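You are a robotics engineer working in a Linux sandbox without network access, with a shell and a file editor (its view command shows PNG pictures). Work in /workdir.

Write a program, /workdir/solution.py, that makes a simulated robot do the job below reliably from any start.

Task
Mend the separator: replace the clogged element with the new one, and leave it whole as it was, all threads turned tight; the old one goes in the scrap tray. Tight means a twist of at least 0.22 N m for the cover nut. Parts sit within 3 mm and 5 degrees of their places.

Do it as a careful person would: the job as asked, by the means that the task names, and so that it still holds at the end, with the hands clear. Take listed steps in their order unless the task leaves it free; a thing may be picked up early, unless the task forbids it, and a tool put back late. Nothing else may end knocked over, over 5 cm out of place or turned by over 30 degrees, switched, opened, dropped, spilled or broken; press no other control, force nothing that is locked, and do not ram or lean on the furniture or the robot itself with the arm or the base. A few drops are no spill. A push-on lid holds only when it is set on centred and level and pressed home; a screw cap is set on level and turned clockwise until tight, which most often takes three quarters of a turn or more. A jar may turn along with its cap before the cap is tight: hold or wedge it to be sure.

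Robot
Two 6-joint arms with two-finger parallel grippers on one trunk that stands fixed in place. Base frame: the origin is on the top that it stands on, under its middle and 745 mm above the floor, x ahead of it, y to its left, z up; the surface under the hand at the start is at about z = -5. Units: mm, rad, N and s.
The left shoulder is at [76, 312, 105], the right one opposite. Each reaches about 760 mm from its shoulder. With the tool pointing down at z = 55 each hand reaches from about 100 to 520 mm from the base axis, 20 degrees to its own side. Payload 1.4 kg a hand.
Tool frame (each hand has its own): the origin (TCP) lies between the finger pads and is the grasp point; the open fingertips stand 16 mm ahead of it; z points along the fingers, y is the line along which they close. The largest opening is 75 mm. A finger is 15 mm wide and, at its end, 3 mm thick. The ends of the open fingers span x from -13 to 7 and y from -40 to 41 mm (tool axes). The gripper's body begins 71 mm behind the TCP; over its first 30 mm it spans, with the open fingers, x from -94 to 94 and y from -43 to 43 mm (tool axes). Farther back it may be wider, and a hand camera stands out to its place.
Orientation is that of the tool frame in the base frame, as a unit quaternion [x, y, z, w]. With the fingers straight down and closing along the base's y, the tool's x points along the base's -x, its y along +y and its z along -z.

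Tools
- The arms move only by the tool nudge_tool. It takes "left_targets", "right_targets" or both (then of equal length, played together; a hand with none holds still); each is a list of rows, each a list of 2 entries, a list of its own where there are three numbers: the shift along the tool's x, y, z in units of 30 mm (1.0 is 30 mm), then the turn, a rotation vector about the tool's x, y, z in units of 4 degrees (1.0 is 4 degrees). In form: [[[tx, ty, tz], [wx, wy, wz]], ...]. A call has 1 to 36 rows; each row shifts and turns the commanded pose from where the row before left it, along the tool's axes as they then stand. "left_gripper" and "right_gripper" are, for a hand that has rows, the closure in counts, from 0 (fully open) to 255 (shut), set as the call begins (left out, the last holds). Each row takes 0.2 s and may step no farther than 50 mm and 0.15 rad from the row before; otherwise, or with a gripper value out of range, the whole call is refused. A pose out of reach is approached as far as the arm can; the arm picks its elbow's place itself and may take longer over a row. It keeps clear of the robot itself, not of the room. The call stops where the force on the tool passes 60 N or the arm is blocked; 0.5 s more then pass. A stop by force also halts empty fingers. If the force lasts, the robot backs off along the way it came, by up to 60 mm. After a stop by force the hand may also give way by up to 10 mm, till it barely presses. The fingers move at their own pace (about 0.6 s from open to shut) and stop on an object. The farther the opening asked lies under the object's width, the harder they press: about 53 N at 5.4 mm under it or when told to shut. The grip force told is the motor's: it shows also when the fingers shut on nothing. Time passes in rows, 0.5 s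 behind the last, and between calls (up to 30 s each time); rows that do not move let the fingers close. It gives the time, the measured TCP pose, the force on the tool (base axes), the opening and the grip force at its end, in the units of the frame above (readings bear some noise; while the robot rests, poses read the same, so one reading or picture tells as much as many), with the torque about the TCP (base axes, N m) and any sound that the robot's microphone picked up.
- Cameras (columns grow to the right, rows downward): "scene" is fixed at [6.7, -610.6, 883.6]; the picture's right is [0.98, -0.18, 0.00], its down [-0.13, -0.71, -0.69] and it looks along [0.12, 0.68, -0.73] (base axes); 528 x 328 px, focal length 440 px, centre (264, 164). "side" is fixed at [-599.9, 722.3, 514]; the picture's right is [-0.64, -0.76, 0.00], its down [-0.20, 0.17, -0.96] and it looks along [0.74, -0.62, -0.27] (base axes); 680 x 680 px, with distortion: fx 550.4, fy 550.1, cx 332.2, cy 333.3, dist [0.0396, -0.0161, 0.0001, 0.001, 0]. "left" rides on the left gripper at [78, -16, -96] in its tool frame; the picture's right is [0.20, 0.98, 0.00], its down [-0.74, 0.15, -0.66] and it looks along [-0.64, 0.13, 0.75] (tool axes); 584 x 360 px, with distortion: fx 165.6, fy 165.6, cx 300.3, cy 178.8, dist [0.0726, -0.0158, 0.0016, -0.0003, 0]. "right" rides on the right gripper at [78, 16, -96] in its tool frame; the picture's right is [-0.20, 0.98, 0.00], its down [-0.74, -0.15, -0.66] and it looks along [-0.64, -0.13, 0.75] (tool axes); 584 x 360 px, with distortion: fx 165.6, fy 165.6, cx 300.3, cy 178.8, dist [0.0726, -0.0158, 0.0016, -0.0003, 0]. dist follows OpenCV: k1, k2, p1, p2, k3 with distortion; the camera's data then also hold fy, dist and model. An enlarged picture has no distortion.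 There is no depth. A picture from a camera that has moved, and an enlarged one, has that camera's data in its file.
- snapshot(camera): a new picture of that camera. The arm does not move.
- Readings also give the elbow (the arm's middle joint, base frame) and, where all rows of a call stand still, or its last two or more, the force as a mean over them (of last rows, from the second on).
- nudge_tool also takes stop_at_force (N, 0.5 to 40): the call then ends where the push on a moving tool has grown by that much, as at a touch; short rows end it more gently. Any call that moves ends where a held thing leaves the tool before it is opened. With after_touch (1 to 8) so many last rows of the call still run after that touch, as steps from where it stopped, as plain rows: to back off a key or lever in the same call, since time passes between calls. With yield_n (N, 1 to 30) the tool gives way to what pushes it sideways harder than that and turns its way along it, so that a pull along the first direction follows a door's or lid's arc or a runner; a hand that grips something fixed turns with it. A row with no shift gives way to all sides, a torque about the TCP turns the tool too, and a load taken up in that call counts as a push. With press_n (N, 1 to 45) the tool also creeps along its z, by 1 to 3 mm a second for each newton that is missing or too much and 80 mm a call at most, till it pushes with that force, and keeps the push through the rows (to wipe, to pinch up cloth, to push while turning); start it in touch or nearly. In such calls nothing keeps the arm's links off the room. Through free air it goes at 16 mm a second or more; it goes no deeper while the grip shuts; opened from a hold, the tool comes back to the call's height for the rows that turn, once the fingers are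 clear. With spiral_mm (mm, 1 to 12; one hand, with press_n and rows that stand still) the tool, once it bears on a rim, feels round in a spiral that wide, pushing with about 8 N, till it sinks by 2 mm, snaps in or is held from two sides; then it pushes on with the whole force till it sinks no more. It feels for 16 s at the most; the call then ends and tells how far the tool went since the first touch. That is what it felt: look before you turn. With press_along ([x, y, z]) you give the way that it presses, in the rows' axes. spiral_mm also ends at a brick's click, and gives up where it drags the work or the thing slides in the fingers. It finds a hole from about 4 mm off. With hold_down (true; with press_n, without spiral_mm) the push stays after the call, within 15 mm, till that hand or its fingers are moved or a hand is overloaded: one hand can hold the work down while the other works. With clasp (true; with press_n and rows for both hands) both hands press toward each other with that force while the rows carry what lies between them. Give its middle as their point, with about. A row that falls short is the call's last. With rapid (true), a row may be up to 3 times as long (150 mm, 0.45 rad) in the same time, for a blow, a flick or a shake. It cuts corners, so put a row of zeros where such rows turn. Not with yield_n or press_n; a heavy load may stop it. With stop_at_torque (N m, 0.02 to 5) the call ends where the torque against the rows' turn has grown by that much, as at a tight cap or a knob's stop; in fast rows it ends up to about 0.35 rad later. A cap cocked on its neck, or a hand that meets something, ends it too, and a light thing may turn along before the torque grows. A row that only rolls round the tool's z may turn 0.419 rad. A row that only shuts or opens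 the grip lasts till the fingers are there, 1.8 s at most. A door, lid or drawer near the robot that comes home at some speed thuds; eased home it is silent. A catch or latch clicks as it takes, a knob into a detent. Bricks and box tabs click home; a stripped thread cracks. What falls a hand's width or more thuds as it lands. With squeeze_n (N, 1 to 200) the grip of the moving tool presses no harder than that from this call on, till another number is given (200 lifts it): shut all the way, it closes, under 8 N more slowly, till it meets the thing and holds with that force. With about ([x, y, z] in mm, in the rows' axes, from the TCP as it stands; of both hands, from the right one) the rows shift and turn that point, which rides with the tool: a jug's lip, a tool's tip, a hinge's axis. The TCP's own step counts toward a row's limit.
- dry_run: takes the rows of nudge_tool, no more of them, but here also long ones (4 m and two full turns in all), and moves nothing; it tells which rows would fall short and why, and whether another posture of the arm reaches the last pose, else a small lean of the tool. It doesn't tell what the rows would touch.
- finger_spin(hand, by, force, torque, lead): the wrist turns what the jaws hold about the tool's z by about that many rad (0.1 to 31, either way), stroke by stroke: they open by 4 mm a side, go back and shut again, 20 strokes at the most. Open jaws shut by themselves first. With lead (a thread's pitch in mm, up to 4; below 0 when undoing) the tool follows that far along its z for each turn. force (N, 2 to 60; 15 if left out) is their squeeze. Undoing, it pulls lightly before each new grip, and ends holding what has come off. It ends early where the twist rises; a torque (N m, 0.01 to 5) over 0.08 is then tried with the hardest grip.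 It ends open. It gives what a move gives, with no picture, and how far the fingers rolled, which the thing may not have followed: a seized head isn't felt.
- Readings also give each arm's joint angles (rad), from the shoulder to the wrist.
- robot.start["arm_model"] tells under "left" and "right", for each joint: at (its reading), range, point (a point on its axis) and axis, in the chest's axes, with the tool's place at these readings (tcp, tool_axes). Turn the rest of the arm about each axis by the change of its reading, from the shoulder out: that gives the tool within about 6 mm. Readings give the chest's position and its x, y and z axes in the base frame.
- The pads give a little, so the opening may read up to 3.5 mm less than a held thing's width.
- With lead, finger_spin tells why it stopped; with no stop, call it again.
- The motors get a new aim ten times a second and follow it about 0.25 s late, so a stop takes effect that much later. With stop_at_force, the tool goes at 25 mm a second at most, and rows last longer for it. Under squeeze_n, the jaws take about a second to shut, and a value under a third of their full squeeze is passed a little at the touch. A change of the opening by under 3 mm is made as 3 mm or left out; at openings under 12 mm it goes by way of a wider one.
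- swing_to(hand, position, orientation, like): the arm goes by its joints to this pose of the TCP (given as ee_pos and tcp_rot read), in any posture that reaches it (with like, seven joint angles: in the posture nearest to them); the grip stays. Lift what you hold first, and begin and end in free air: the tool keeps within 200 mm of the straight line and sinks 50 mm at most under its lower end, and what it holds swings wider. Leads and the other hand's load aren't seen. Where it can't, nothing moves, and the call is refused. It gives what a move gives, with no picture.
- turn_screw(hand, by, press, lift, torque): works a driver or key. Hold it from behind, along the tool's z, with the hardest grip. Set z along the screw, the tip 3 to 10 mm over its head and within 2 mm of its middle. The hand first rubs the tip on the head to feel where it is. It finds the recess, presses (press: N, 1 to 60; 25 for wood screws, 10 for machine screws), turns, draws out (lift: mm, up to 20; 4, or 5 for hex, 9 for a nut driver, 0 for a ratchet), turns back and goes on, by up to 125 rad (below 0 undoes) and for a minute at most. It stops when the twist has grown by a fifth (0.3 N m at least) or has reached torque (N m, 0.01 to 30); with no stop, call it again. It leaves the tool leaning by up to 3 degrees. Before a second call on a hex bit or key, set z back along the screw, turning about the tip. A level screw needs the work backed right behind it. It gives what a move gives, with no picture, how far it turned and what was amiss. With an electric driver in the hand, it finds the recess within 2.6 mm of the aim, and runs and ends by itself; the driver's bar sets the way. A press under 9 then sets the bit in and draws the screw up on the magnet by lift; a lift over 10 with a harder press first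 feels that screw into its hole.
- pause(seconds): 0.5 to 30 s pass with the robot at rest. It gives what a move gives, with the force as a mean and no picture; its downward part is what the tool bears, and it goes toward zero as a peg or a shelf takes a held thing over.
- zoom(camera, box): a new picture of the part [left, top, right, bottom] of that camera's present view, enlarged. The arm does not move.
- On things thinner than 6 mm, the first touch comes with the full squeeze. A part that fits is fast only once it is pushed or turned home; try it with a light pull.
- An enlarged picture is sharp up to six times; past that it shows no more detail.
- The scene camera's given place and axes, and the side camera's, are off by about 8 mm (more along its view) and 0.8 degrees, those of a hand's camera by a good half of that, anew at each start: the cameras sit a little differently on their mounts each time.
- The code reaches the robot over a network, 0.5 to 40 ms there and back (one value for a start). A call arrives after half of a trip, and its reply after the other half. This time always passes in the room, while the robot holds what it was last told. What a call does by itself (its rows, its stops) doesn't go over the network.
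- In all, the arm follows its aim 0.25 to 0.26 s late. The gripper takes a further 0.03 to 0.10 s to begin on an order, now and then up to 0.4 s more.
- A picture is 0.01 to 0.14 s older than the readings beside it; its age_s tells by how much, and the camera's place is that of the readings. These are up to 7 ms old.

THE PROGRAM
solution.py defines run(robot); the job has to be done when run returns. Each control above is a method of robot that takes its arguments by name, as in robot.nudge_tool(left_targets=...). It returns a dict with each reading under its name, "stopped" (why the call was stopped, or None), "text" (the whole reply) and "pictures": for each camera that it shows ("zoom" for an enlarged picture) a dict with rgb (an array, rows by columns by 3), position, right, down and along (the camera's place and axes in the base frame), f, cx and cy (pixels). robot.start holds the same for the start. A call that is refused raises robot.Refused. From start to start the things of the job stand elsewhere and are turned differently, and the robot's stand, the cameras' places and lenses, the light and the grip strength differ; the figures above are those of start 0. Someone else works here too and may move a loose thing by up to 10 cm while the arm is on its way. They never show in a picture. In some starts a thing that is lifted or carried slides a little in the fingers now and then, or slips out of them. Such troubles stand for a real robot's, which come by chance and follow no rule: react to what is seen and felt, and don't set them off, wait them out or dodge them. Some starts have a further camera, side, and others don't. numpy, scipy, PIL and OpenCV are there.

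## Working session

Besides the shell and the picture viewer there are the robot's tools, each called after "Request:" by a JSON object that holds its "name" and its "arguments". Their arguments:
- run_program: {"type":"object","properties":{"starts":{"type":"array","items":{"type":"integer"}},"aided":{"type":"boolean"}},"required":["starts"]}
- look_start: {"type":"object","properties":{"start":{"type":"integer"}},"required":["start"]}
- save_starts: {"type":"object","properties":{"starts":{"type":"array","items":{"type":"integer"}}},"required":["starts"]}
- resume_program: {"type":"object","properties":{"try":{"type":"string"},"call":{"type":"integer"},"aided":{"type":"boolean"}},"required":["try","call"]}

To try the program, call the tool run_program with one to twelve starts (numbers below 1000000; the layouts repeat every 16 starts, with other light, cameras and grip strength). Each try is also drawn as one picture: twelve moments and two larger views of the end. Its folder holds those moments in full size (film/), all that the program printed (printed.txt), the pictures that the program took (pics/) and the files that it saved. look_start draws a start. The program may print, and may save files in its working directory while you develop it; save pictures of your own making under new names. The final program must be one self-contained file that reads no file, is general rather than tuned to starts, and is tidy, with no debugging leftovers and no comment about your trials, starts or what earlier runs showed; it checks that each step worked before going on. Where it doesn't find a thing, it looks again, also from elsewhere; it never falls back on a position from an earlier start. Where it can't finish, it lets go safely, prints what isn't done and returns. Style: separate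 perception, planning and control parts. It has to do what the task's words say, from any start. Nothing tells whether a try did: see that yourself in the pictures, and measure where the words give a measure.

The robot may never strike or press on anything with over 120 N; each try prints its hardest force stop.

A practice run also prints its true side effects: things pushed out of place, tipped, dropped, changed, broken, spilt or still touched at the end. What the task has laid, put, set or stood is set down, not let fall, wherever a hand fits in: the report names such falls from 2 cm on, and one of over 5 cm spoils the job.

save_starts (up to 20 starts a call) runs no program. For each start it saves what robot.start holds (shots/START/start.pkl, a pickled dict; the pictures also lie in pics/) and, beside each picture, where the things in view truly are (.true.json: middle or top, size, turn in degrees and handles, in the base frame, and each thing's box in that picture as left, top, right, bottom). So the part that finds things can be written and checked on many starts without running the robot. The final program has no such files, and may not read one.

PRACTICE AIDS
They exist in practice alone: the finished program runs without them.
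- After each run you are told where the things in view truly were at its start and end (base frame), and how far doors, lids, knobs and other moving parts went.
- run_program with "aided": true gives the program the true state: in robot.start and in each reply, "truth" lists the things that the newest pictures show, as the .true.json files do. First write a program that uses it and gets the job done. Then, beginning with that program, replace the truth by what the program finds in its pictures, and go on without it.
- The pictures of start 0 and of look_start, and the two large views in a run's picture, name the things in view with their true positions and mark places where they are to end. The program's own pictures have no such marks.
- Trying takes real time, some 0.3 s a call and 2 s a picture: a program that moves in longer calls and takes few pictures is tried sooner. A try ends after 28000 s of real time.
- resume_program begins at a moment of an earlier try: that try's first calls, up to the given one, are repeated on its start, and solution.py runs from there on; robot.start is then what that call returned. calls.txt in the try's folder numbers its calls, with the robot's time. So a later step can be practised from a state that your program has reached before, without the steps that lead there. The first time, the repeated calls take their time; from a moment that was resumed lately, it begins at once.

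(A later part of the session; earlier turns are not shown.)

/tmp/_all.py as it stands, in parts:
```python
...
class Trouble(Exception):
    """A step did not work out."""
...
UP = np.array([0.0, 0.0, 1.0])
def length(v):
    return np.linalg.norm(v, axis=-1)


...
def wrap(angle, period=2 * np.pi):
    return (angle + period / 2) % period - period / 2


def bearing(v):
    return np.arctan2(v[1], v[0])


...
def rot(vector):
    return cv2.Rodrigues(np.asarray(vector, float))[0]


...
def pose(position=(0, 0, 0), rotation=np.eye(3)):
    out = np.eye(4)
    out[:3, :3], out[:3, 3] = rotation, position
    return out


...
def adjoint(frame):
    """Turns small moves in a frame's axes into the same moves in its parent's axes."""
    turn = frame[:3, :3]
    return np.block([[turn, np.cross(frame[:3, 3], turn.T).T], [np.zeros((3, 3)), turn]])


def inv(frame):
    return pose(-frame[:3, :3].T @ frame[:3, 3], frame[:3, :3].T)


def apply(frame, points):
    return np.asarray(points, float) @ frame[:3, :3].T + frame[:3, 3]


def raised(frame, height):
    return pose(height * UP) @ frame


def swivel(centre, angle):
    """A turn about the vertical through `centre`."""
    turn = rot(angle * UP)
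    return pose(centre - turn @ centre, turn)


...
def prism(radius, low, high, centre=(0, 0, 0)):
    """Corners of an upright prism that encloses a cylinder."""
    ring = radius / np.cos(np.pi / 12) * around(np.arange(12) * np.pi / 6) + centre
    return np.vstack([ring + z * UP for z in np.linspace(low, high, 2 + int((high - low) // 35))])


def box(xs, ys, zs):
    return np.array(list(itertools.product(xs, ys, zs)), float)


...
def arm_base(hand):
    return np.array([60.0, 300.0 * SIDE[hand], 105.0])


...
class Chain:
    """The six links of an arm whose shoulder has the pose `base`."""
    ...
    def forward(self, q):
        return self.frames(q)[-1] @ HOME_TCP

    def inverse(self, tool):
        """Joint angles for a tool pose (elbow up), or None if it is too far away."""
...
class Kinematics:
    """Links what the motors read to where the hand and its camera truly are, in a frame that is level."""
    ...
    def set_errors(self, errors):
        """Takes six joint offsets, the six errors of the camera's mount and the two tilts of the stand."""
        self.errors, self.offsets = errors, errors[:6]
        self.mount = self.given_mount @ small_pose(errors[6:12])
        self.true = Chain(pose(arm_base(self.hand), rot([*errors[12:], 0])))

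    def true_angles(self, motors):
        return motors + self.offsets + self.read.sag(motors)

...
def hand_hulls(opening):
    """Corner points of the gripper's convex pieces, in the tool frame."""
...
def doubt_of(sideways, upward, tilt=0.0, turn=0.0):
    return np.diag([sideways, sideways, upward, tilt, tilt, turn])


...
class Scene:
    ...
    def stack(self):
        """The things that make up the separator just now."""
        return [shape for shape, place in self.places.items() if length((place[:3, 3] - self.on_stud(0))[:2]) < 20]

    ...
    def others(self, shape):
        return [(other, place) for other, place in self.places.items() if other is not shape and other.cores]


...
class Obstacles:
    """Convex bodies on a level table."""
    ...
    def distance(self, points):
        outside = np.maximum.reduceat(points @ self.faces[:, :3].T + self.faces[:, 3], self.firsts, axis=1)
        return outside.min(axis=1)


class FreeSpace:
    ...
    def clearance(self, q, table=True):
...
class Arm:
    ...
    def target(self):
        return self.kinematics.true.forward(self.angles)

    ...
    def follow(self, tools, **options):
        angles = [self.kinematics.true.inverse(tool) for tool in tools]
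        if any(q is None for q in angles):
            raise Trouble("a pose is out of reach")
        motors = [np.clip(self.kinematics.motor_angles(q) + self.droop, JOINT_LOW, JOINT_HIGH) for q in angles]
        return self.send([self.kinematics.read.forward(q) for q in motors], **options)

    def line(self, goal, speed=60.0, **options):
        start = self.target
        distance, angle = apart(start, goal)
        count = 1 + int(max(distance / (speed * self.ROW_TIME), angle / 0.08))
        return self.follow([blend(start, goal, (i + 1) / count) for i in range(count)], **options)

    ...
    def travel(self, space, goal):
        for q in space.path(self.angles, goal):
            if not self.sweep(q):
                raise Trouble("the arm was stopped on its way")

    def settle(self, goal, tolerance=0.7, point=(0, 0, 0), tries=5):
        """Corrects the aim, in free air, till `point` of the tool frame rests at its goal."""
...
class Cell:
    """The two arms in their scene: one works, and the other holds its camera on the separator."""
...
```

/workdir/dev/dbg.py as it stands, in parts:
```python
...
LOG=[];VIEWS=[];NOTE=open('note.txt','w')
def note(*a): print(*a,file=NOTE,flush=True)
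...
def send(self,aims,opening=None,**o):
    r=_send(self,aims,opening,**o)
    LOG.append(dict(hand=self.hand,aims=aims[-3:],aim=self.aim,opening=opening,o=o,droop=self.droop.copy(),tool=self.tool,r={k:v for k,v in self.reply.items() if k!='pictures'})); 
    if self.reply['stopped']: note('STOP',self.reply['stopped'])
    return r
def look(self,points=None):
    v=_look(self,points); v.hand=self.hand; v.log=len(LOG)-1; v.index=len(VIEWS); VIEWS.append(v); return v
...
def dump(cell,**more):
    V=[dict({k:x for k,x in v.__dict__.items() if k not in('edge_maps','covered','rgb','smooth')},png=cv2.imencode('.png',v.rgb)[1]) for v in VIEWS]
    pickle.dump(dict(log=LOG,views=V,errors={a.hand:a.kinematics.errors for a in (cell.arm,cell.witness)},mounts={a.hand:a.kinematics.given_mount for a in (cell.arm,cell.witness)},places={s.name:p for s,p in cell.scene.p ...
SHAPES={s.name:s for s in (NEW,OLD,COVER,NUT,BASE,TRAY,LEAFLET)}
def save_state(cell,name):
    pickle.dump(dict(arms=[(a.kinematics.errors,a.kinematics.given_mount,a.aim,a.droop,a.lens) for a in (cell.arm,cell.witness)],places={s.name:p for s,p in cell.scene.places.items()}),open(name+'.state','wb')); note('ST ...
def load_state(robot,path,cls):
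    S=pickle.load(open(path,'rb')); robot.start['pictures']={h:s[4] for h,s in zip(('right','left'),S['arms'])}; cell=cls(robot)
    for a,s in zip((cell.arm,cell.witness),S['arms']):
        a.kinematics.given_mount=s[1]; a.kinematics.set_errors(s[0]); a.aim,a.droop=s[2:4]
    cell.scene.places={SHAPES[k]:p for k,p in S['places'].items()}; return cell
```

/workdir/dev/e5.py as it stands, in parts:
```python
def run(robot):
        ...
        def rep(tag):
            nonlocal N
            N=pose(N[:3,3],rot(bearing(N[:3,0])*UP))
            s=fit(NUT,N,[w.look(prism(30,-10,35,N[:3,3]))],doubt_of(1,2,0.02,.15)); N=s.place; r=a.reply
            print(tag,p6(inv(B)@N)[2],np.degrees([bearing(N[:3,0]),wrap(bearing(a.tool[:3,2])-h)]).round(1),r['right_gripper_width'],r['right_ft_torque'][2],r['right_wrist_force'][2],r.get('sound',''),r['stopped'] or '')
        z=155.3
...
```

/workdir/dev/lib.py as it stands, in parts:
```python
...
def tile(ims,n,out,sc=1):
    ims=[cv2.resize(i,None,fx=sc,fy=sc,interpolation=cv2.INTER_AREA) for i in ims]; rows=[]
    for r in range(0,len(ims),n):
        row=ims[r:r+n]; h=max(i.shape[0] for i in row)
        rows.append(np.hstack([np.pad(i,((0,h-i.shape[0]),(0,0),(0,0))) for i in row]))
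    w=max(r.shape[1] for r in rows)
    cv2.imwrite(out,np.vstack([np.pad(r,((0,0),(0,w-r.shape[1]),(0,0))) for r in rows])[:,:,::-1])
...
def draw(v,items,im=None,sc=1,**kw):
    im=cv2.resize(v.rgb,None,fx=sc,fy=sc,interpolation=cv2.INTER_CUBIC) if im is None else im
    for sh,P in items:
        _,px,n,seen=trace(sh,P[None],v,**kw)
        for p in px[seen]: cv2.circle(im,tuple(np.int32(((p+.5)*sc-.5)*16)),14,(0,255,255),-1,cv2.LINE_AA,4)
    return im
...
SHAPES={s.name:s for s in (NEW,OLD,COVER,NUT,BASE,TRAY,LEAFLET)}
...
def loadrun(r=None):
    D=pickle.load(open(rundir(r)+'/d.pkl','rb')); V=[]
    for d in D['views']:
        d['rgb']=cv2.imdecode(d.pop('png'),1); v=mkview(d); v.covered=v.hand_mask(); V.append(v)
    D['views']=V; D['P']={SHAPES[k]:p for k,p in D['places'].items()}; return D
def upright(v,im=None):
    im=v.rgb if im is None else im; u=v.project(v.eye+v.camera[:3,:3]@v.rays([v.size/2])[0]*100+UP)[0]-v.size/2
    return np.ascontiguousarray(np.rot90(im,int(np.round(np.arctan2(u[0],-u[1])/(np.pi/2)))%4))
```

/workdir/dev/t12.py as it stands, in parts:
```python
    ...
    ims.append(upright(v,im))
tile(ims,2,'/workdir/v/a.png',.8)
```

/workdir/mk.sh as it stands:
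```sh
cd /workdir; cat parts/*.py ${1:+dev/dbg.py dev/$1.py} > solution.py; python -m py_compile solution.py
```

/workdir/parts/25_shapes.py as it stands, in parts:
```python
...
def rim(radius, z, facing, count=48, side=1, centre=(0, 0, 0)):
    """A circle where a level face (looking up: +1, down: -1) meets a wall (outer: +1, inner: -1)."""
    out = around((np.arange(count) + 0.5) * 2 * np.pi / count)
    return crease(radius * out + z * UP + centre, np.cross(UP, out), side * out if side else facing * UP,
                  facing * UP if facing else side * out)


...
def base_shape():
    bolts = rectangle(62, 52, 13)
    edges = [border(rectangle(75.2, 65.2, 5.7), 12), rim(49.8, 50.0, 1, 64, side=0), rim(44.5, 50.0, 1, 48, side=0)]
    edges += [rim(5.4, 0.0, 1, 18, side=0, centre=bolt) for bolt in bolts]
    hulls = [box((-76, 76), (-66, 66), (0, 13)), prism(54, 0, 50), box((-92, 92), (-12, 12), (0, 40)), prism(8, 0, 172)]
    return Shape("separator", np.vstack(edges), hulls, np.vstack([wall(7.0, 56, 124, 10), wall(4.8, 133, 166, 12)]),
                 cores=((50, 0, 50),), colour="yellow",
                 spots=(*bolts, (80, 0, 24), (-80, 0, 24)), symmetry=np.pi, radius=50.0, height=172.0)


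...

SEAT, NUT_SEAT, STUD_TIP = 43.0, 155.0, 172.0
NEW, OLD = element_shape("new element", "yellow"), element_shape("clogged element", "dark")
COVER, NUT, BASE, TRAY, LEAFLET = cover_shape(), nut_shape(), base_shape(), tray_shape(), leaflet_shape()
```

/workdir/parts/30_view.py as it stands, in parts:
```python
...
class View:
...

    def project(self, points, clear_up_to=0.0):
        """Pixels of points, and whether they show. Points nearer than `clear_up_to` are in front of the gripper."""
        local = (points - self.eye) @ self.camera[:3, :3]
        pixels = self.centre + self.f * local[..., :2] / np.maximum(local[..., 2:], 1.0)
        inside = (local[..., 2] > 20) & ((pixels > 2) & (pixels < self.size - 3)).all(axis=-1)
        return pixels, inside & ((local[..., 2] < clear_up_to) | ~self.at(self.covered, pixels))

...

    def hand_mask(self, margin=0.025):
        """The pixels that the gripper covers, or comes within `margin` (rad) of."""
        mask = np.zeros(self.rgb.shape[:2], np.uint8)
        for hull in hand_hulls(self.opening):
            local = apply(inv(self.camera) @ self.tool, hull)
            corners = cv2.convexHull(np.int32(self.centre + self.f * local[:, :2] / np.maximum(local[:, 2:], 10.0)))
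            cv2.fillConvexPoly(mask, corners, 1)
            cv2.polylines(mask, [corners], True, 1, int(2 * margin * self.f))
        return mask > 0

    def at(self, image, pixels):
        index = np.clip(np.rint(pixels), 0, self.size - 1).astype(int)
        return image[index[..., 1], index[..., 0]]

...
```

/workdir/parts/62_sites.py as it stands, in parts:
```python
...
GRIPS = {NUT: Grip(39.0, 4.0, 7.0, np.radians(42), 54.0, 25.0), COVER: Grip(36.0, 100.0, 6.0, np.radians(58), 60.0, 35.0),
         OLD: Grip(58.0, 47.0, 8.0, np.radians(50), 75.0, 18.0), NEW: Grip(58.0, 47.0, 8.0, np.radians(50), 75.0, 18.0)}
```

```bash
cd /workdir
cat >> parts/62_sites.py <<'E'
def backed(tool, distance=70.0):
    return tool @ pose([0, 0, -distance])


def rate_heading(space, grip, place, heading, rise):
    """Clearance and joint room for coming to a part from `heading` and lifting it by `rise`."""
    tool = grip.tool(place, heading)
    postures = [space.kinematics.true.inverse(t) for t in (tool, backed(tool), raised(tool, rise / 2), raised(tool, rise))]
    room = min(space.clearance(q, table=False) for q in postures)
    return room, min(space.joint_room(q) for q in postures) if np.isfinite(room) else 0.0


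def best_heading(space, grip, place, rise, liked=None, step=0.14):
    """The heading from which to work at a place, and its merit."""
    radial = bearing(place - arm_base(space.hand))
    liked = radial if liked is None else liked
    merits = {}
    for heading in liked + step * np.arange(-int(2 / step), int(2 / step) + 1):
        room, joint_room = rate_heading(space, grip, place, heading, rise)
        if room > 0:
            merits[heading] = min(room, 30) + 60 * min(joint_room, 0.2) - 12 * abs(heading - liked)
    return max(merits.items(), key=lambda item: item[1], default=(None, -np.inf))


def stroke_range(space, grip, place):
    """The widest run of headings over which the hand can swing the nut."""
    headings = bearing(place - arm_base(space.hand)) + np.radians(np.arange(-66, 67, 3))
    postures = [[space.kinematics.true.inverse(grip.tool(place + z * UP, heading)) for z in (0, 16)] for heading in headings]
    free = [all(space.clearance(q) > 12 and space.joint_room(q) > 0.03 for q in pair) for pair in postures]
    runs = [[heading for heading, _ in run] for ok, run in itertools.groupby(zip(headings, free), key=lambda item: item[1]) if ok]
    run = max(runs, key=len, default=[])
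    if len(run) < 9:
        raise Trouble("no room to turn the nut")
    return run[0], run[-1]


def parking_spot(space, shape, known_table, reserved, near):
    """A free spot on the table for a part. `known_table` are points that the table is known to reach."""
    edges = ConvexHull(known_table[:, :2]).equations
    low, high = known_table.min(axis=0), known_table.max(axis=0)
    spots = box(np.arange(low[0], high[0], 20), np.arange(low[1], high[1], 20), (space.obstacles.table,))
    reach = length((spots - arm_base(space.hand))[:, :2])
    inside = -(spots[:, :2] @ edges[:, :2].T + edges[:, 2]).max(axis=1) - shape.radius
    free = np.min([body.distance(spots + z * UP) for body in (space.obstacles, reserved) for z in (5, shape.height)], axis=0) - shape.radius
    merits = np.minimum(free, 60) + 0.3 * np.minimum(inside, 60) - 0.05 * length(spots - near) - 0.05 * abs(reach - 350)
    order = [i for i in np.argsort(-merits) if inside[i] > 0 and free[i] > 15 and 180 < reach[i] < 560]
    best, best_merit = None, -np.inf
    for i in order:
        if merits[i] + 42 > best_merit + 3:
            merit = merits[i] + best_heading(space, GRIPS[shape], spots[i], 60, step=0.35)[1]
            if merit > best_merit:
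                best, best_merit = spots[i], merit
    if best is None:
        raise Trouble(f"no free spot for the {shape.name}")
    return best


E
python - <<'E'
s=open('parts/25_shapes.py').read().replace("155.0, 172.0","155.0, 170.0").replace("prism(8, 0, 172)","prism(8, 0, 170)").replace("height=172.0","height=170.0")
s=s.replace("for bolt in bolts]\n","for bolt in bolts] + [rim(3.8, 170.0, 1, 12, side=0)]\n")
open('parts/25_shapes.py','w').write(s)
s=open('parts/30_view.py').read()
a=s.index("    def hand_mask"); b=s.index("    def at(")
s=s[:a]+'''    def mask_of(self, hulls, margin):
        """The pixels that convex bodies cover, or come within `margin` (rad) of."""
        mask = np.zeros(self.rgb.shape[:2], np.uint8)
        for hull in hulls:
            local = apply(inv(self.camera), hull)
            corners = cv2.convexHull(np.int32(self.centre + self.f * local[:, :2] / np.maximum(local[:, 2:], 10.0)))
            cv2.fillConvexPoly(mask, corners, 1)
            cv2.polylines(mask, [corners], True, 1, 1 + int(2 * margin * self.f))
        return mask > 0

    def hand_mask(self, margin=0.025):
        return self.mask_of([apply(self.tool, hull) for hull in hand_hulls(self.opening)], margin)

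    def between_fingers(self, tool, opening):
        """Counts as covered only what hides a part that is between the fingers of a hand at `tool`."""
        eye = apply(inv(tool), self.eye)
        hulls = [hull for hull in hand_hulls(opening) if eye[1] * np.sign(hull[:, 1].mean()) > opening / 2 or eye[2] < hull[:, 2].max() < 0]
        self.covered = self.mask_of([apply(tool, hull) for hull in hulls], 0.005)
        return self

'''+s[b:]
s=s.replace("def project(self, points, clear_up_to=0.0):","def project(self, points):").replace(" Points nearer than `clear_up_to` are in front of the gripper.","").replace("inside & ((local[..., 2] < clear_up_to) | ~self.at(self.covered, pixels))","inside & ~self.at(self.covered, pixels)")
open('parts/30_view.py','w').write(s)
E
cat > parts/80_job.py <<'E'
class Job(Cell):
    def __init__(self, robot):
        super().__init__(robot)
        self.held, self.grip = None, None

    @property
    def heading(self):
        return bearing(self.arm.target[:3, 2])

    def load(self):
        return apply(self.grip, np.vstack(self.held.hulls)) if self.held else ()

    def go(self, tool):
        self.arm.travel(self.space(self.arm.opening, self.load()), self.arm.kinematics.true.inverse(tool))

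    def heading_for(self, shape, place, rise, liked=None):
        on_stud = length((place - self.scene.on_stud(0))[:2]) < 20
        space = self.space(GRIPS[shape].opening, without=self.scene.stack() if on_stud else [shape])
        heading = best_heading(space, GRIPS[shape], place, rise, liked)[0]
        if heading is None:
            raise Trouble(f"no way to handle the {shape.name} there")
        return heading

    def sight(self, shape, guess, doubt):
        """Measures a part that is between the fingers."""
        arm, scene = self.arm, self.scene
        at_stud = length((guess[:3, 3] - scene.on_stud(0))[:2]) < 40
        frame = apply(guess, prism(shape.radius + 8, -30 if at_stud else -10, shape.height + 10))
        views = [a.look(frame).between_fingers(arm.tool, arm.opening) for a in ([arm, self.witness] if at_stud else [arm])]
        s = fit(shape, guess, views, doubt, scene.others(shape))
        return s

    def take(self, shape, rise):
        arm, grip, place = self.arm, GRIPS[shape], self.scene.places[shape]
        heading = self.heading_for(shape, place[:3, 3], rise)
        arm.send([arm.aim], grip.opening)
        self.go(backed(grip.tool(place[:3, 3], heading)))
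        place = self.sight(shape, place, doubt_of(2, 1, 0, 0.3)).place
        tool = grip.tool(place[:3, 3], heading)
        for goal in (raised(backed(tool, 10), 5), tool):
            arm.line(goal)
            arm.settle(goal, 1.0)
        arm.send([arm.aim] * 6, 0, squeeze_n=grip.squeeze)
        self.held, self.grip = shape, inv(arm.tool) @ place
        self.regard()
        del self.scene.places[shape]

    def regard(self):
        doubt = adjoint(inv(self.grip)) @ np.diag([2, 0.7, 2, 0.01, 0.04, 0.01])
        self.grip = inv(self.arm.tool) @ self.sight(self.held, self.arm.tool @ self.grip, doubt).place
        return self.arm.tool @ self.grip

    def tool_for(self, place, heading):
        """The tool pose that has the held part upright at `place`."""
        tool = inv(self.grip)
        return pose(place, rot((heading - bearing(tool[:3, 2])) * UP)) @ tool

    def lift(self, rise):
        self.arm.line(raised(self.arm.target, rise), 40)
        self.regard()

    def let_go(self):
        arm, shape = self.arm, self.held
        self.scene.places[shape], self.held = arm.tool @ self.grip, None
        arm.send([arm.aim] * 3, GRIPS[shape].opening)
        arm.line(backed(arm.target))

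    def put(self, spot):
        arm, shape = self.arm, self.held
        heading = self.heading_for(shape, spot, 60)
        self.go(self.tool_for(spot + 60 * UP, heading))
        self.regard()
        tool = self.tool_for(spot, heading)
        arm.line(raised(tool, 10))
        arm.settle(raised(tool, 10), 1.5)
        arm.line(raised(tool, -2), 20)
        self.let_go()
        self.scene.places[shape] = self.sight(shape, pose(spot), doubt_of(3, 1, 0, 0.5)).place

    def mount(self, heights):
        arm, shape, scene = self.arm, self.held, self.scene
        heading = self.heading_for(shape, scene.on_stud(heights[-1]), STUD_TIP + 25 - heights[-1])
        self.go(self.tool_for(scene.on_stud(STUD_TIP + 25), heading))
        for height in heights:
            self.regard()
            tool = self.tool_for(scene.on_stud(height), heading)
            arm.line(tool, 25)
            if height > STUD_TIP:
                arm.settle(tool, point=self.grip[:3, 3])
        self.regard()

    def park(self):
        scene, shape = self.scene, self.held
        zones = [prism(10, 0, 10, scene.on_stud(0))]
        for other, place in [(OLD, scene.on_stud(SEAT)), (OLD, scene.places[TRAY][:3, 3])] + [(s, p[:3, 3]) for s, p in scene.places.items() if s in GRIPS]:
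            tool = GRIPS[other].tool(place, self.heading_for(other, place, 60))
            zones.append(apply(tool, box((-90, 100), (-45, 45), (-125, -75))))
        feet = np.vstack(scene.hulls() + [box((20, 100), (-400, 400), (0,)), prism(50, 0, 1)])
        self.put(parking_spot(self.space(GRIPS[shape].opening), shape, feet, Obstacles(scene.table, zones), scene.on_stud(0)))

    def arc(self, heading, rise=0.0, step=0.12):
        start, centre = self.arm.target, self.scene.on_stud(0)
        turn = wrap(heading - self.heading)
        count = 1 + int(max(abs(turn) / step, abs(rise) / 4))
        return self.arm.follow([raised(swivel(centre, t * turn) @ start, t * rise) for t in np.arange(1, count + 1) / count])

    def nut_height(self):
        place = self.scene.places[NUT]
        view = self.witness.look(prism(30, -20, 35, place[:3, 3])).between_fingers(self.arm.tool, self.arm.opening)
        place = self.scene.places[NUT] = fit(NUT, place, [view], doubt_of(1, 2, 0, 0.3)).place
        return place[2, 3] - self.scene.table

    def unscrew(self):
        arm, scene, grip = self.arm, self.scene, GRIPS[NUT]
        first, last = stroke_range(self.space(grip.opening, without=scene.stack()), grip, scene.on_stud(NUT_SEAT))
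        height = self.nut_height()
        arm.send([arm.aim], grip.opening)
        self.go(backed(grip.tool(scene.on_stud(height), (first + last) / 2)))
        for stroke in range(60):
            tool = grip.tool(scene.on_stud(height), self.heading)
            arm.line(tool)
            self.arc(first)
            arm.settle(arm.target, 1.5)
            arm.send([arm.aim] * 6, 0, squeeze_n=25 if stroke else 50)
            self.arc(last, 4 if height > 162 else 0.5)
            before, height = height, self.nut_height()
            if height > before + 1.8:
                break
            arm.send([arm.aim] * 2, grip.opening)
        self.held, self.grip = NUT, inv(arm.tool) @ scene.places.pop(NUT)
        self.arc(self.heading, 6)
        self.arc((first + last) / 2, 10)
        self.lift(15)


E
cat >> dev/dbg.py <<'E'
_fit=fit; FITS=[]
def fit(shape,guess,views,doubt,others=()):
    s=_fit(shape,guess,views,doubt,others); FITS.append(dict(shape=shape.name,guess=guess,views=[v.index for v in views],covered=[np.packbits(v.covered) for v in views[:3]],doubt=doubt,others=[(o.name,p) for o,p in others],place=s.place,score=s.score))
    r=[l for l in LOG if l['hand']=='right'][-1]['r'] if LOG else {}; B=CELL[0].scene.places.get(BASE,np.eye(4))
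    note(len(FITS)-1,shape.name[:7],(s.place-B)[:3,3].round(1),np.degrees(s.place[:2,2]).round(1),'d',(s.place-guess)[:3,3].round(1),'s%.2f'%s.score,r.get('right_gripper_width'),r.get('right_wrist_force'),r.get('clock')); return s
CELL=[]; _init=Cell.__init__
def init(self,robot): _init(self,robot); CELL[:]=[self]
Cell.__init__=init
E
sed -i 's/pickle.dump(dict(log=LOG,/pickle.dump(dict(fits=FITS,log=LOG,/; s/pickle.dump(dict(arms=/pickle.dump(dict(held=cell.held and cell.held.name,grip=cell.grip,arms=/; s/; return cell$/; cell.held=SHAPES.get(S.get("held")); cell.grip=S.get("grip"); return cell/' dev/dbg.py
cat > dev/e6.py <<'E'
def run(robot):
    c=load_state(robot,'/workdir/runs/012_start9/at.state',Job); a=c.arm; w=c.witness; S=c.scene
    try:
        a.send([a.aim]); c.held=NUT; c.grip=inv(GRIPS[NUT].tool(np.zeros(3),0.0)); del S.places[NUT]; c.lift(10)
        c.park(); save_state(c,'a')
        c.take(COVER,152); c.lift(50); c.lift(102); c.park(); save_state(c,'b')
        c.take(OLD,152); c.lift(50); c.lift(102); c.put(S.places[TRAY][:3,3]+4*UP); save_state(c,'c')
        c.take(NEW,60); c.lift(60); save_state(c,'d'); c.mount([178,178,160,135,120,80,41]); c.let_go(); save_state(c,'e')
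        c.take(COVER,60); c.lift(60); save_state(c,'f'); c.mount([180,135,90,75,62,52,41]); c.let_go(); save_state(c,'g')
    finally: dump(c)
E
sh mk.sh e6
```

```text
(no output)
```

Request:
{"name": "resume_program", "arguments": {"try": "012_start9", "call": 178}}

```text
start 9: the program crashed; ended at 452 s after 63 calls; force stops 2, the hardest at 68 N; side effects: ff cover is still touched; picture: runs/015_start9/film.png
truly, at the start (base frame, mm): new element middle [57.0, -117.0, 37.0], turned 80.0 degrees; filter cover middle [180.0, 40.0, 95.0], turned -81.0 degrees; cover nut middle [180.0, 40.0, 164.0], turned -85.0 degrees; clogged element middle [180.0, 40.0, 80.0], turned -81.0 degrees; scrap top [248.0, -192.0, 0.0], turned -81.0 degrees; scrap tray middle [248.0, -192.0, 13.0], turned -81.0 degrees; leaflet middle [446.0, 131.0, 128.0], turned -68.0 degrees
truly, at the end (base frame, mm): new element middle [57.0, -117.0, 37.0], turned 80.0 degrees; filter cover middle [168.0, 34.0, 124.0], turned -122.0 degrees; cover nut middle [206.0, 227.0, 8.0], turned -24.0 degrees; clogged element middle [180.0, 41.0, 80.0], turned -120.0 degrees; scrap top [248.0, -192.0, 0.0], turned -81.0 degrees; scrap tray middle [248.0, -192.0, 13.0], turned -81.0 degrees; leaflet middle [446.0, 131.0, 128.0], turned -68.0 degrees
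Traceback (most recent call last):
  File "solution.py", line 1403, in run
    c.take(OLD,152); c.lift(50); c.lift(102); c.put(S.places[TRAY][:3,3]+4*UP); save_state(c,'c')
    ~~~~~~^^^^^^^^^
  File "solution.py", line 1269, in take
    arm.settle(goal, 1.0)
    ~~~~~~~~~~^^^^^^^^^^^
  File "solution.py", line 1138, in settle
    self.follow([goal])
    ~~~~~~~~~~~^^^^^^^^
  File "solution.py", line 1107, in follow
    return self.send([self.kinematics.read.forward(q) for q in motors], **options)
           ~~~~~~~~~^^^^^^^^^^^^^^^^^^^^^^^^^^^^^^^^^^^^^^^^^^^^^^^^^^^^^^^^^^^^^^
  File "solution.py", line 1371, in send
    r=_send(self,aims,opening,**o)
  File "solution.py", line 1089, in send
    self.reply = self.robot.nudge_tool(**{self.hand + "_targets": rows}, **options)
                 ~~~~~~~~~~~~~~~~~~~~~^^^^^^^^^^^^^^^^^^^^^^^^^^^^^^^^^^^^^^^^^^^^^
Refused: row 1 steps farther than a row can; nothing moved
```

```bash
cd /workdir && cat $(ls -dt runs/*|head -1)/note.txt
```

```text
0 cover n [ -0.8   0.1 198. ] [-0.1 -0.4] d [0.9 1.  1.2] s0.54 38.2 [-1.0, -1.0, -2.0] 388.2
1 cover n [ 24.4 175.1  59.3] [0.1 1. ] d [ 0.2 -1.2  0.5] s0.55 38.2 [-3.8, -6.3, -1.6] 396.8
2 cover n [ 28.1 185.7  -1.3] [0. 0.] d [ 2.8  6.2 -1.3] s0.58 54.2 [2.0, 3.4, -0.8] 405.5
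STATE a 405.5
3 filter  [ 0.6 -0.4 42.6] [0. 0.] d [ 0.6 -0.4 -0.4] s0.50 60.2 [1.2, 2.2, 3.6] 412.5
4 filter  [ 0.9 -0.4 42.8] [0.  0.2] d [0.3 0.  0.2] s0.52 34.9 [-0.4, 0.0, 0.6] 422.2
5 filter  [-2.7 -9.4 76.9] [1.  1.8] d [-0.1  0.8 -0.6] s0.51 34.9 [-0.7, -0.7, -3.8] 424.4
STOP stopped in row 12 (right hand): the held thing left the tool; the commanded pose is now the measured one
6 filter  [  3.5  -1.  178.5] [-0.4 -0.8] d [ 0.9 -1.3 -1.3] s0.01 0.0 [0.0, 0.0, 0.5] 428.6
7 filter  [145.4 -62.1  65.7] [0.  0.4] d [-1.2 -1.7  2. ] s0.01 0.0 [-0.2, -0.1, 2.0] 434.1
8 filter  [146.9 -59.6   0.1] [0. 0.] d [1.6 0.9 0.1] s-0.02 60.0 [1.6, 3.0, -0.1] 440.8
STATE b 440.8
9 clogged [ 0.2  1.1 43. ] [0. 0.] d [0.2 1.1 0. ] s0.40 75.0 [-1.4, -5.4, -5.0] 444.8
STOP stopped in row 1 (right hand): the force on the tool passed its limit at 68 N (the readings are from after the stop); the commanded pose is now the measured one
STOP stopped in row 2 (right hand): the force on the tool passed its limit at 62 N (the readings are from after the stop); the commanded pose is now the measured one
```

```bash
cd /workdir/dev; cat >> lib.py <<'E'
def showlog(D,t0,t1):
    k=Kinematics.__new__(Kinematics); k.hand='right'; k.read=Chain(pose(arm_base('right'))); k.given_mount=D['mounts']['right']; k.set_errors(D['errors']['right']); B=D['P'][BASE]
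    for l in D['log']:
        r=l['r']
        if l['hand']=='right' and t0<=r['clock']<=t1:
            T=k.true.forward(k.true_angles(k.read.inverse(l['aim'])-l['droop']))
            print(r['clock'],(T-B)[:3,3].round(1),'miss',(l['tool']-T)[:3,3].round(1),'dr',np.degrees(l['droop']).round(1),r['right_wrist_force'],r['right_ft_torque'][2],r['right_gripper_width'],(r['stopped'] or '')[:60])
def showfits(D,ids,sc=1,n=4,out='/workdir/v/a.png',guess=False):
    ims=[]
    for i in ids:
        f=D['fits'][i]
        for j,cov in zip(f['views'],f['covered']):
            v=D['views'][j]; v.covered=np.unpackbits(cov)[:v.covered.size].reshape(v.covered.shape)>0
            im=upright(v,draw(v,[(SHAPES[f['shape']],f['guess' if guess else 'place'])],sc=sc,others=[(SHAPES[a],p) for a,p in f['others']])); cv2.putText(im,str(i),(3,15),0,.5,(255,255,0)); ims.append(im)
    tile(ims,n,out)
E
python -c "
from lib import *
D=loadrun(); showlog(D,396,425); showfits(D,[2,3,4,5,6],.75,5)"
```

```text
396.8 [ 24.5 179.6  79.4] miss [-1.1 -2.8 -1.2] dr [-0.   0.8 -0.6  0.4 -0.1  0.3] [-3.8, -6.3, -1.6] 0.04 38.2 
398.5 [ 24.3 180.8  28.9] miss [ 0.  -2.2  0.9] dr [-0.   0.8 -0.6  0.4 -0.1  0.3] [0.1, 1.0, 0.5] 0.02 38.2 
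399.2 [ 24.3 180.8  28.9] miss [ 0.9 -1.2 -3.8] dr [ 0.   0.6  0.1 -0.8 -0.4 -0. ] [-6.7, -11.5, -0.9] -0.1 38.2 
400.0 [ 24.3 180.8  28.9] miss [-1.4  0.1 -5.8] dr [ 0.1  0.3  0.  -0.8 -0.2  0.2] [1.7, 3.3, -0.3] 0.03 38.2 
400.7 [ 24.3 180.8  28.9] miss [-1.  -1.4 -3.7] dr [ 0.   0.3 -0.9  0.2 -0.3  0.1] [-2.7, -3.0, -2.1] -0.03 38.2 
401.4 [ 24.3 180.8  28.9] miss [-0.5  0.4  0.3] dr [ 0.   0.3 -1.4  0.4 -0.2  0.2] [-0.3, -0.4, -0.4] 0.01 38.2 
402.5 [ 24.3 180.8  16.8] miss [-0.1  0.9  5.9] dr [ 0.   0.3 -1.4  0.4 -0.2  0.2] [-0.4, 0.4, -1.0] 0.0 38.2 
403.8 [ 24.3 180.8  16.8] miss [-0.3  1.4  3.9] dr [ 0.   0.3 -1.4  0.4 -0.2  0.2] [0.9, 1.6, 0.0] 0.02 54.2 
405.5 [ 53.9 145.7  69.7] miss [-1.7  2.2  0.5] dr [ 0.   0.3 -1.4  0.4 -0.2  0.2] [2.0, 3.4, -0.8] -0.08 54.2 
406.8 [ 53.9 145.7  69.7] miss [-1.9  2.3  1.1] dr [ 0.   0.3 -1.4  0.4 -0.2  0.2] [1.2, 2.3, 0.6] 0.0 60.2 
408.6 [127.5 129.6 162. ] miss [-2.2  2.3  3. ] dr [ 0.   0.3 -1.4  0.4 -0.2  0.2] [4.7, 5.1, 1.5] 0.07 60.2 
411.5 [-14.7 -20.3 220. ] miss [-1.2  0.8  8. ] dr [ 0.   0.3 -1.4  0.4 -0.2  0.2] [1.6, 4.7, 4.1] -0.04 60.2 
412.5 [-21.5 -59.5 194.5] miss [-1.2  1.4  8. ] dr [ 0.   0.3 -1.4  0.4 -0.2  0.2] [1.2, 2.2, 3.6] 0.06 60.2 
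414.2 [ -3.6 -12.1 167.3] miss [-1.  -0.3  6.6] dr [ 0.   0.3 -1.4  0.4 -0.2  0.2] [-2.9, -0.3, 2.9] -0.11 60.2 
415.0 [ -3.6 -12.1 167.3] miss [-0.6  2.2  3.6] dr [ 0.   0.7 -0.2 -0.9  0.1  0.5] [1.2, -1.7, 3.5] 0.09 60.2 
415.7 [ -3.6 -12.1 167.3] miss [0.2 1.4 2.2] dr [-0.2  0.7 -0.  -0.7 -0.1  0.4] [-0.5, 0.0, 1.3] -0.03 60.2 
416.4 [ -3.6 -12.1 167.3] miss [ 0.7 -0.2 -0.9] dr [-0.   0.8  0.  -0.4  0.4  0.4] [-0.7, -1.9, -2.4] -0.03 60.2 
417.1 [ -3.6 -12.1 167.3] miss [-0.4  0.3 -1.6] dr [ 0.1  0.8 -0.2 -0.1  0.4  0.3] [0.2, -1.7, -1.4] 0.04 60.2 
417.8 [ -3.6 -12.1 167.3] miss [ 0.3 -0.2 -1.8] dr [ 0.   0.7 -0.4  0.1  0.3  0.2] [0.2, -0.3, -1.7] 0.01 60.2 
418.8 [ -0.7  -4.1 157. ] miss [-0.3  0.3  1.5] dr [ 0.   0.7 -0.4  0.1  0.3  0.2] [1.2, 0.7, 2.0] 0.03 60.2 
419.5 [ -0.7  -4.1 157. ] miss [-0.7 -0.1  0.3] dr [-0.   0.7  0.  -0.3  0.3  0. ] [0.4, -0.5, 1.2] 0.02 60.2 
422.2 [ -0.7  -4.1 157. ] miss [-0.3  0.1 -1.2] dr [-0.   0.7  0.  -0.3  0.3  0. ] [-0.4, 0.0, 0.6] 0.03 34.9 
424.4 [ -0.7  -4.1 207. ] miss [ -1.8  -4.8 -16.4] dr [-0.   0.7  0.  -0.3  0.3  0. ] [-0.7, -0.7, -3.8] 0.03 34.9 
```

View /workdir/v/a.png

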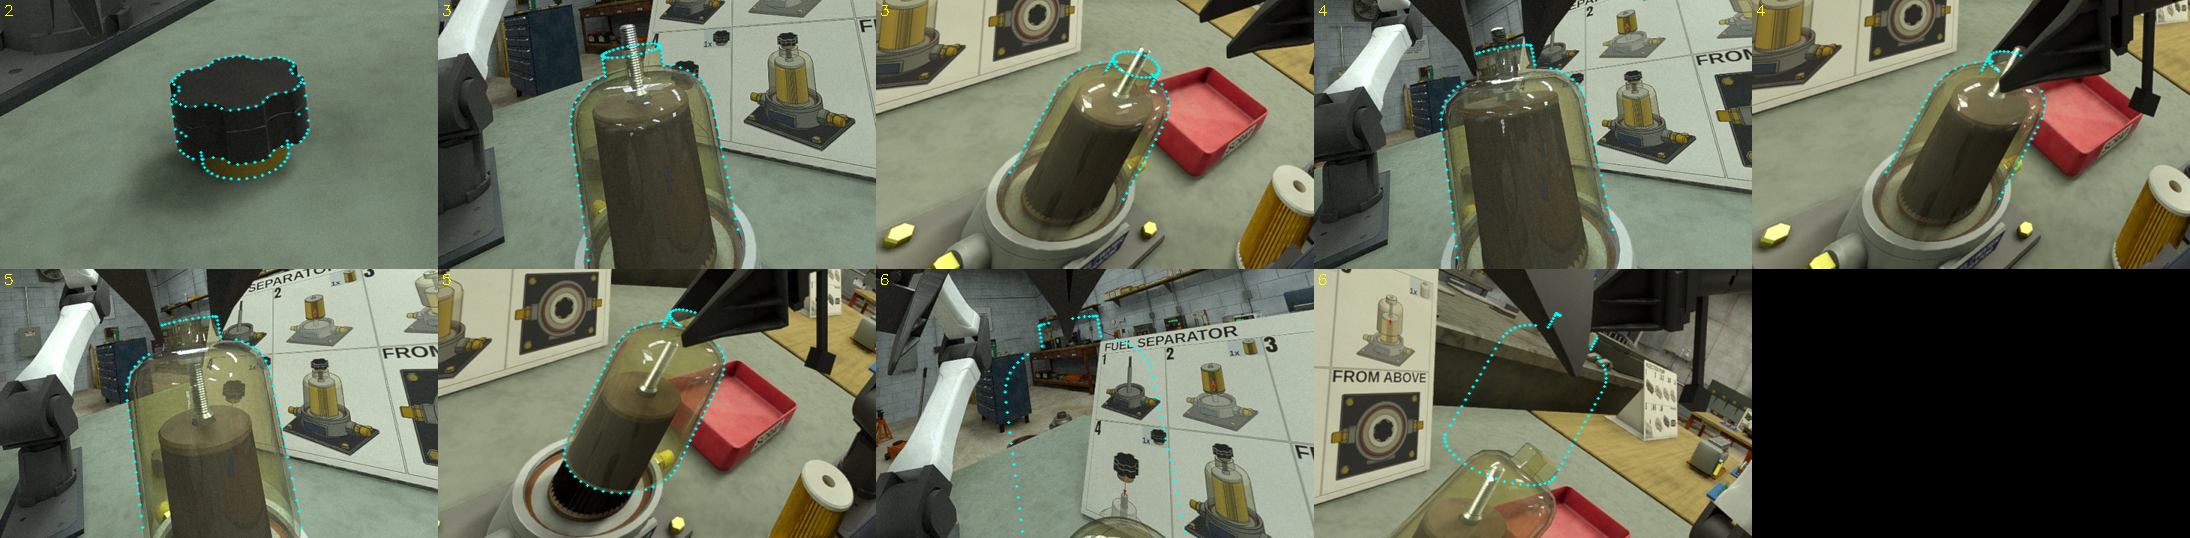

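```bash
cd /workdir && ls parts dev runs && wc -l parts/* && cat mk.sh
```

```text
dev:
arm0.py
ba.py
dbg.py
dims.py
e1.py
e2.py
e3.py
e4.py
e5.py
e6.py
fitk.py
k0.py
kin.py
lib.py
mont.py
t1.py
t10.py
t11.py
t12.py
t13.py
t14.py
t15.py
t16.py
t17.py
t18.py
t19.py
t2.py
t20.py
t21.py
t22.py
t3.py
t4.py
t5.py
t6.py
t7.py
t8.py
t9.py
tile.py

parts:
10_geometry.py
20_robot.py
25_shapes.py
30_view.py
40_fit.py
45_calib.py
50_scene.py
60_plan.py
62_sites.py
70_arm.py
75_cell.py
80_job.py

runs:
002_start4
003_start4
004_start12
005_start12
005_start4
007_start0
008_start11
008_start12
008_start13
008_start14
008_start15
008_start2
008_start9
009_start9
010_start9
011_start9
012_start9
013_start9
014_start9
015_start9
  120 parts/10_geometry.py
  134 parts/20_robot.py
  146 parts/25_shapes.py
   88 parts/30_view.py
  156 parts/40_fit.py
  119 parts/45_calib.py
   24 parts/50_scene.py
  131 parts/60_plan.py
  120 parts/62_sites.py
  116 parts/70_arm.py
   73 parts/75_cell.py
  135 parts/80_job.py
 1362 total
cd /workdir; cat parts/*.py ${1:+dev/dbg.py dev/$1.py} > solution.py; python -m py_compile solution.py
```

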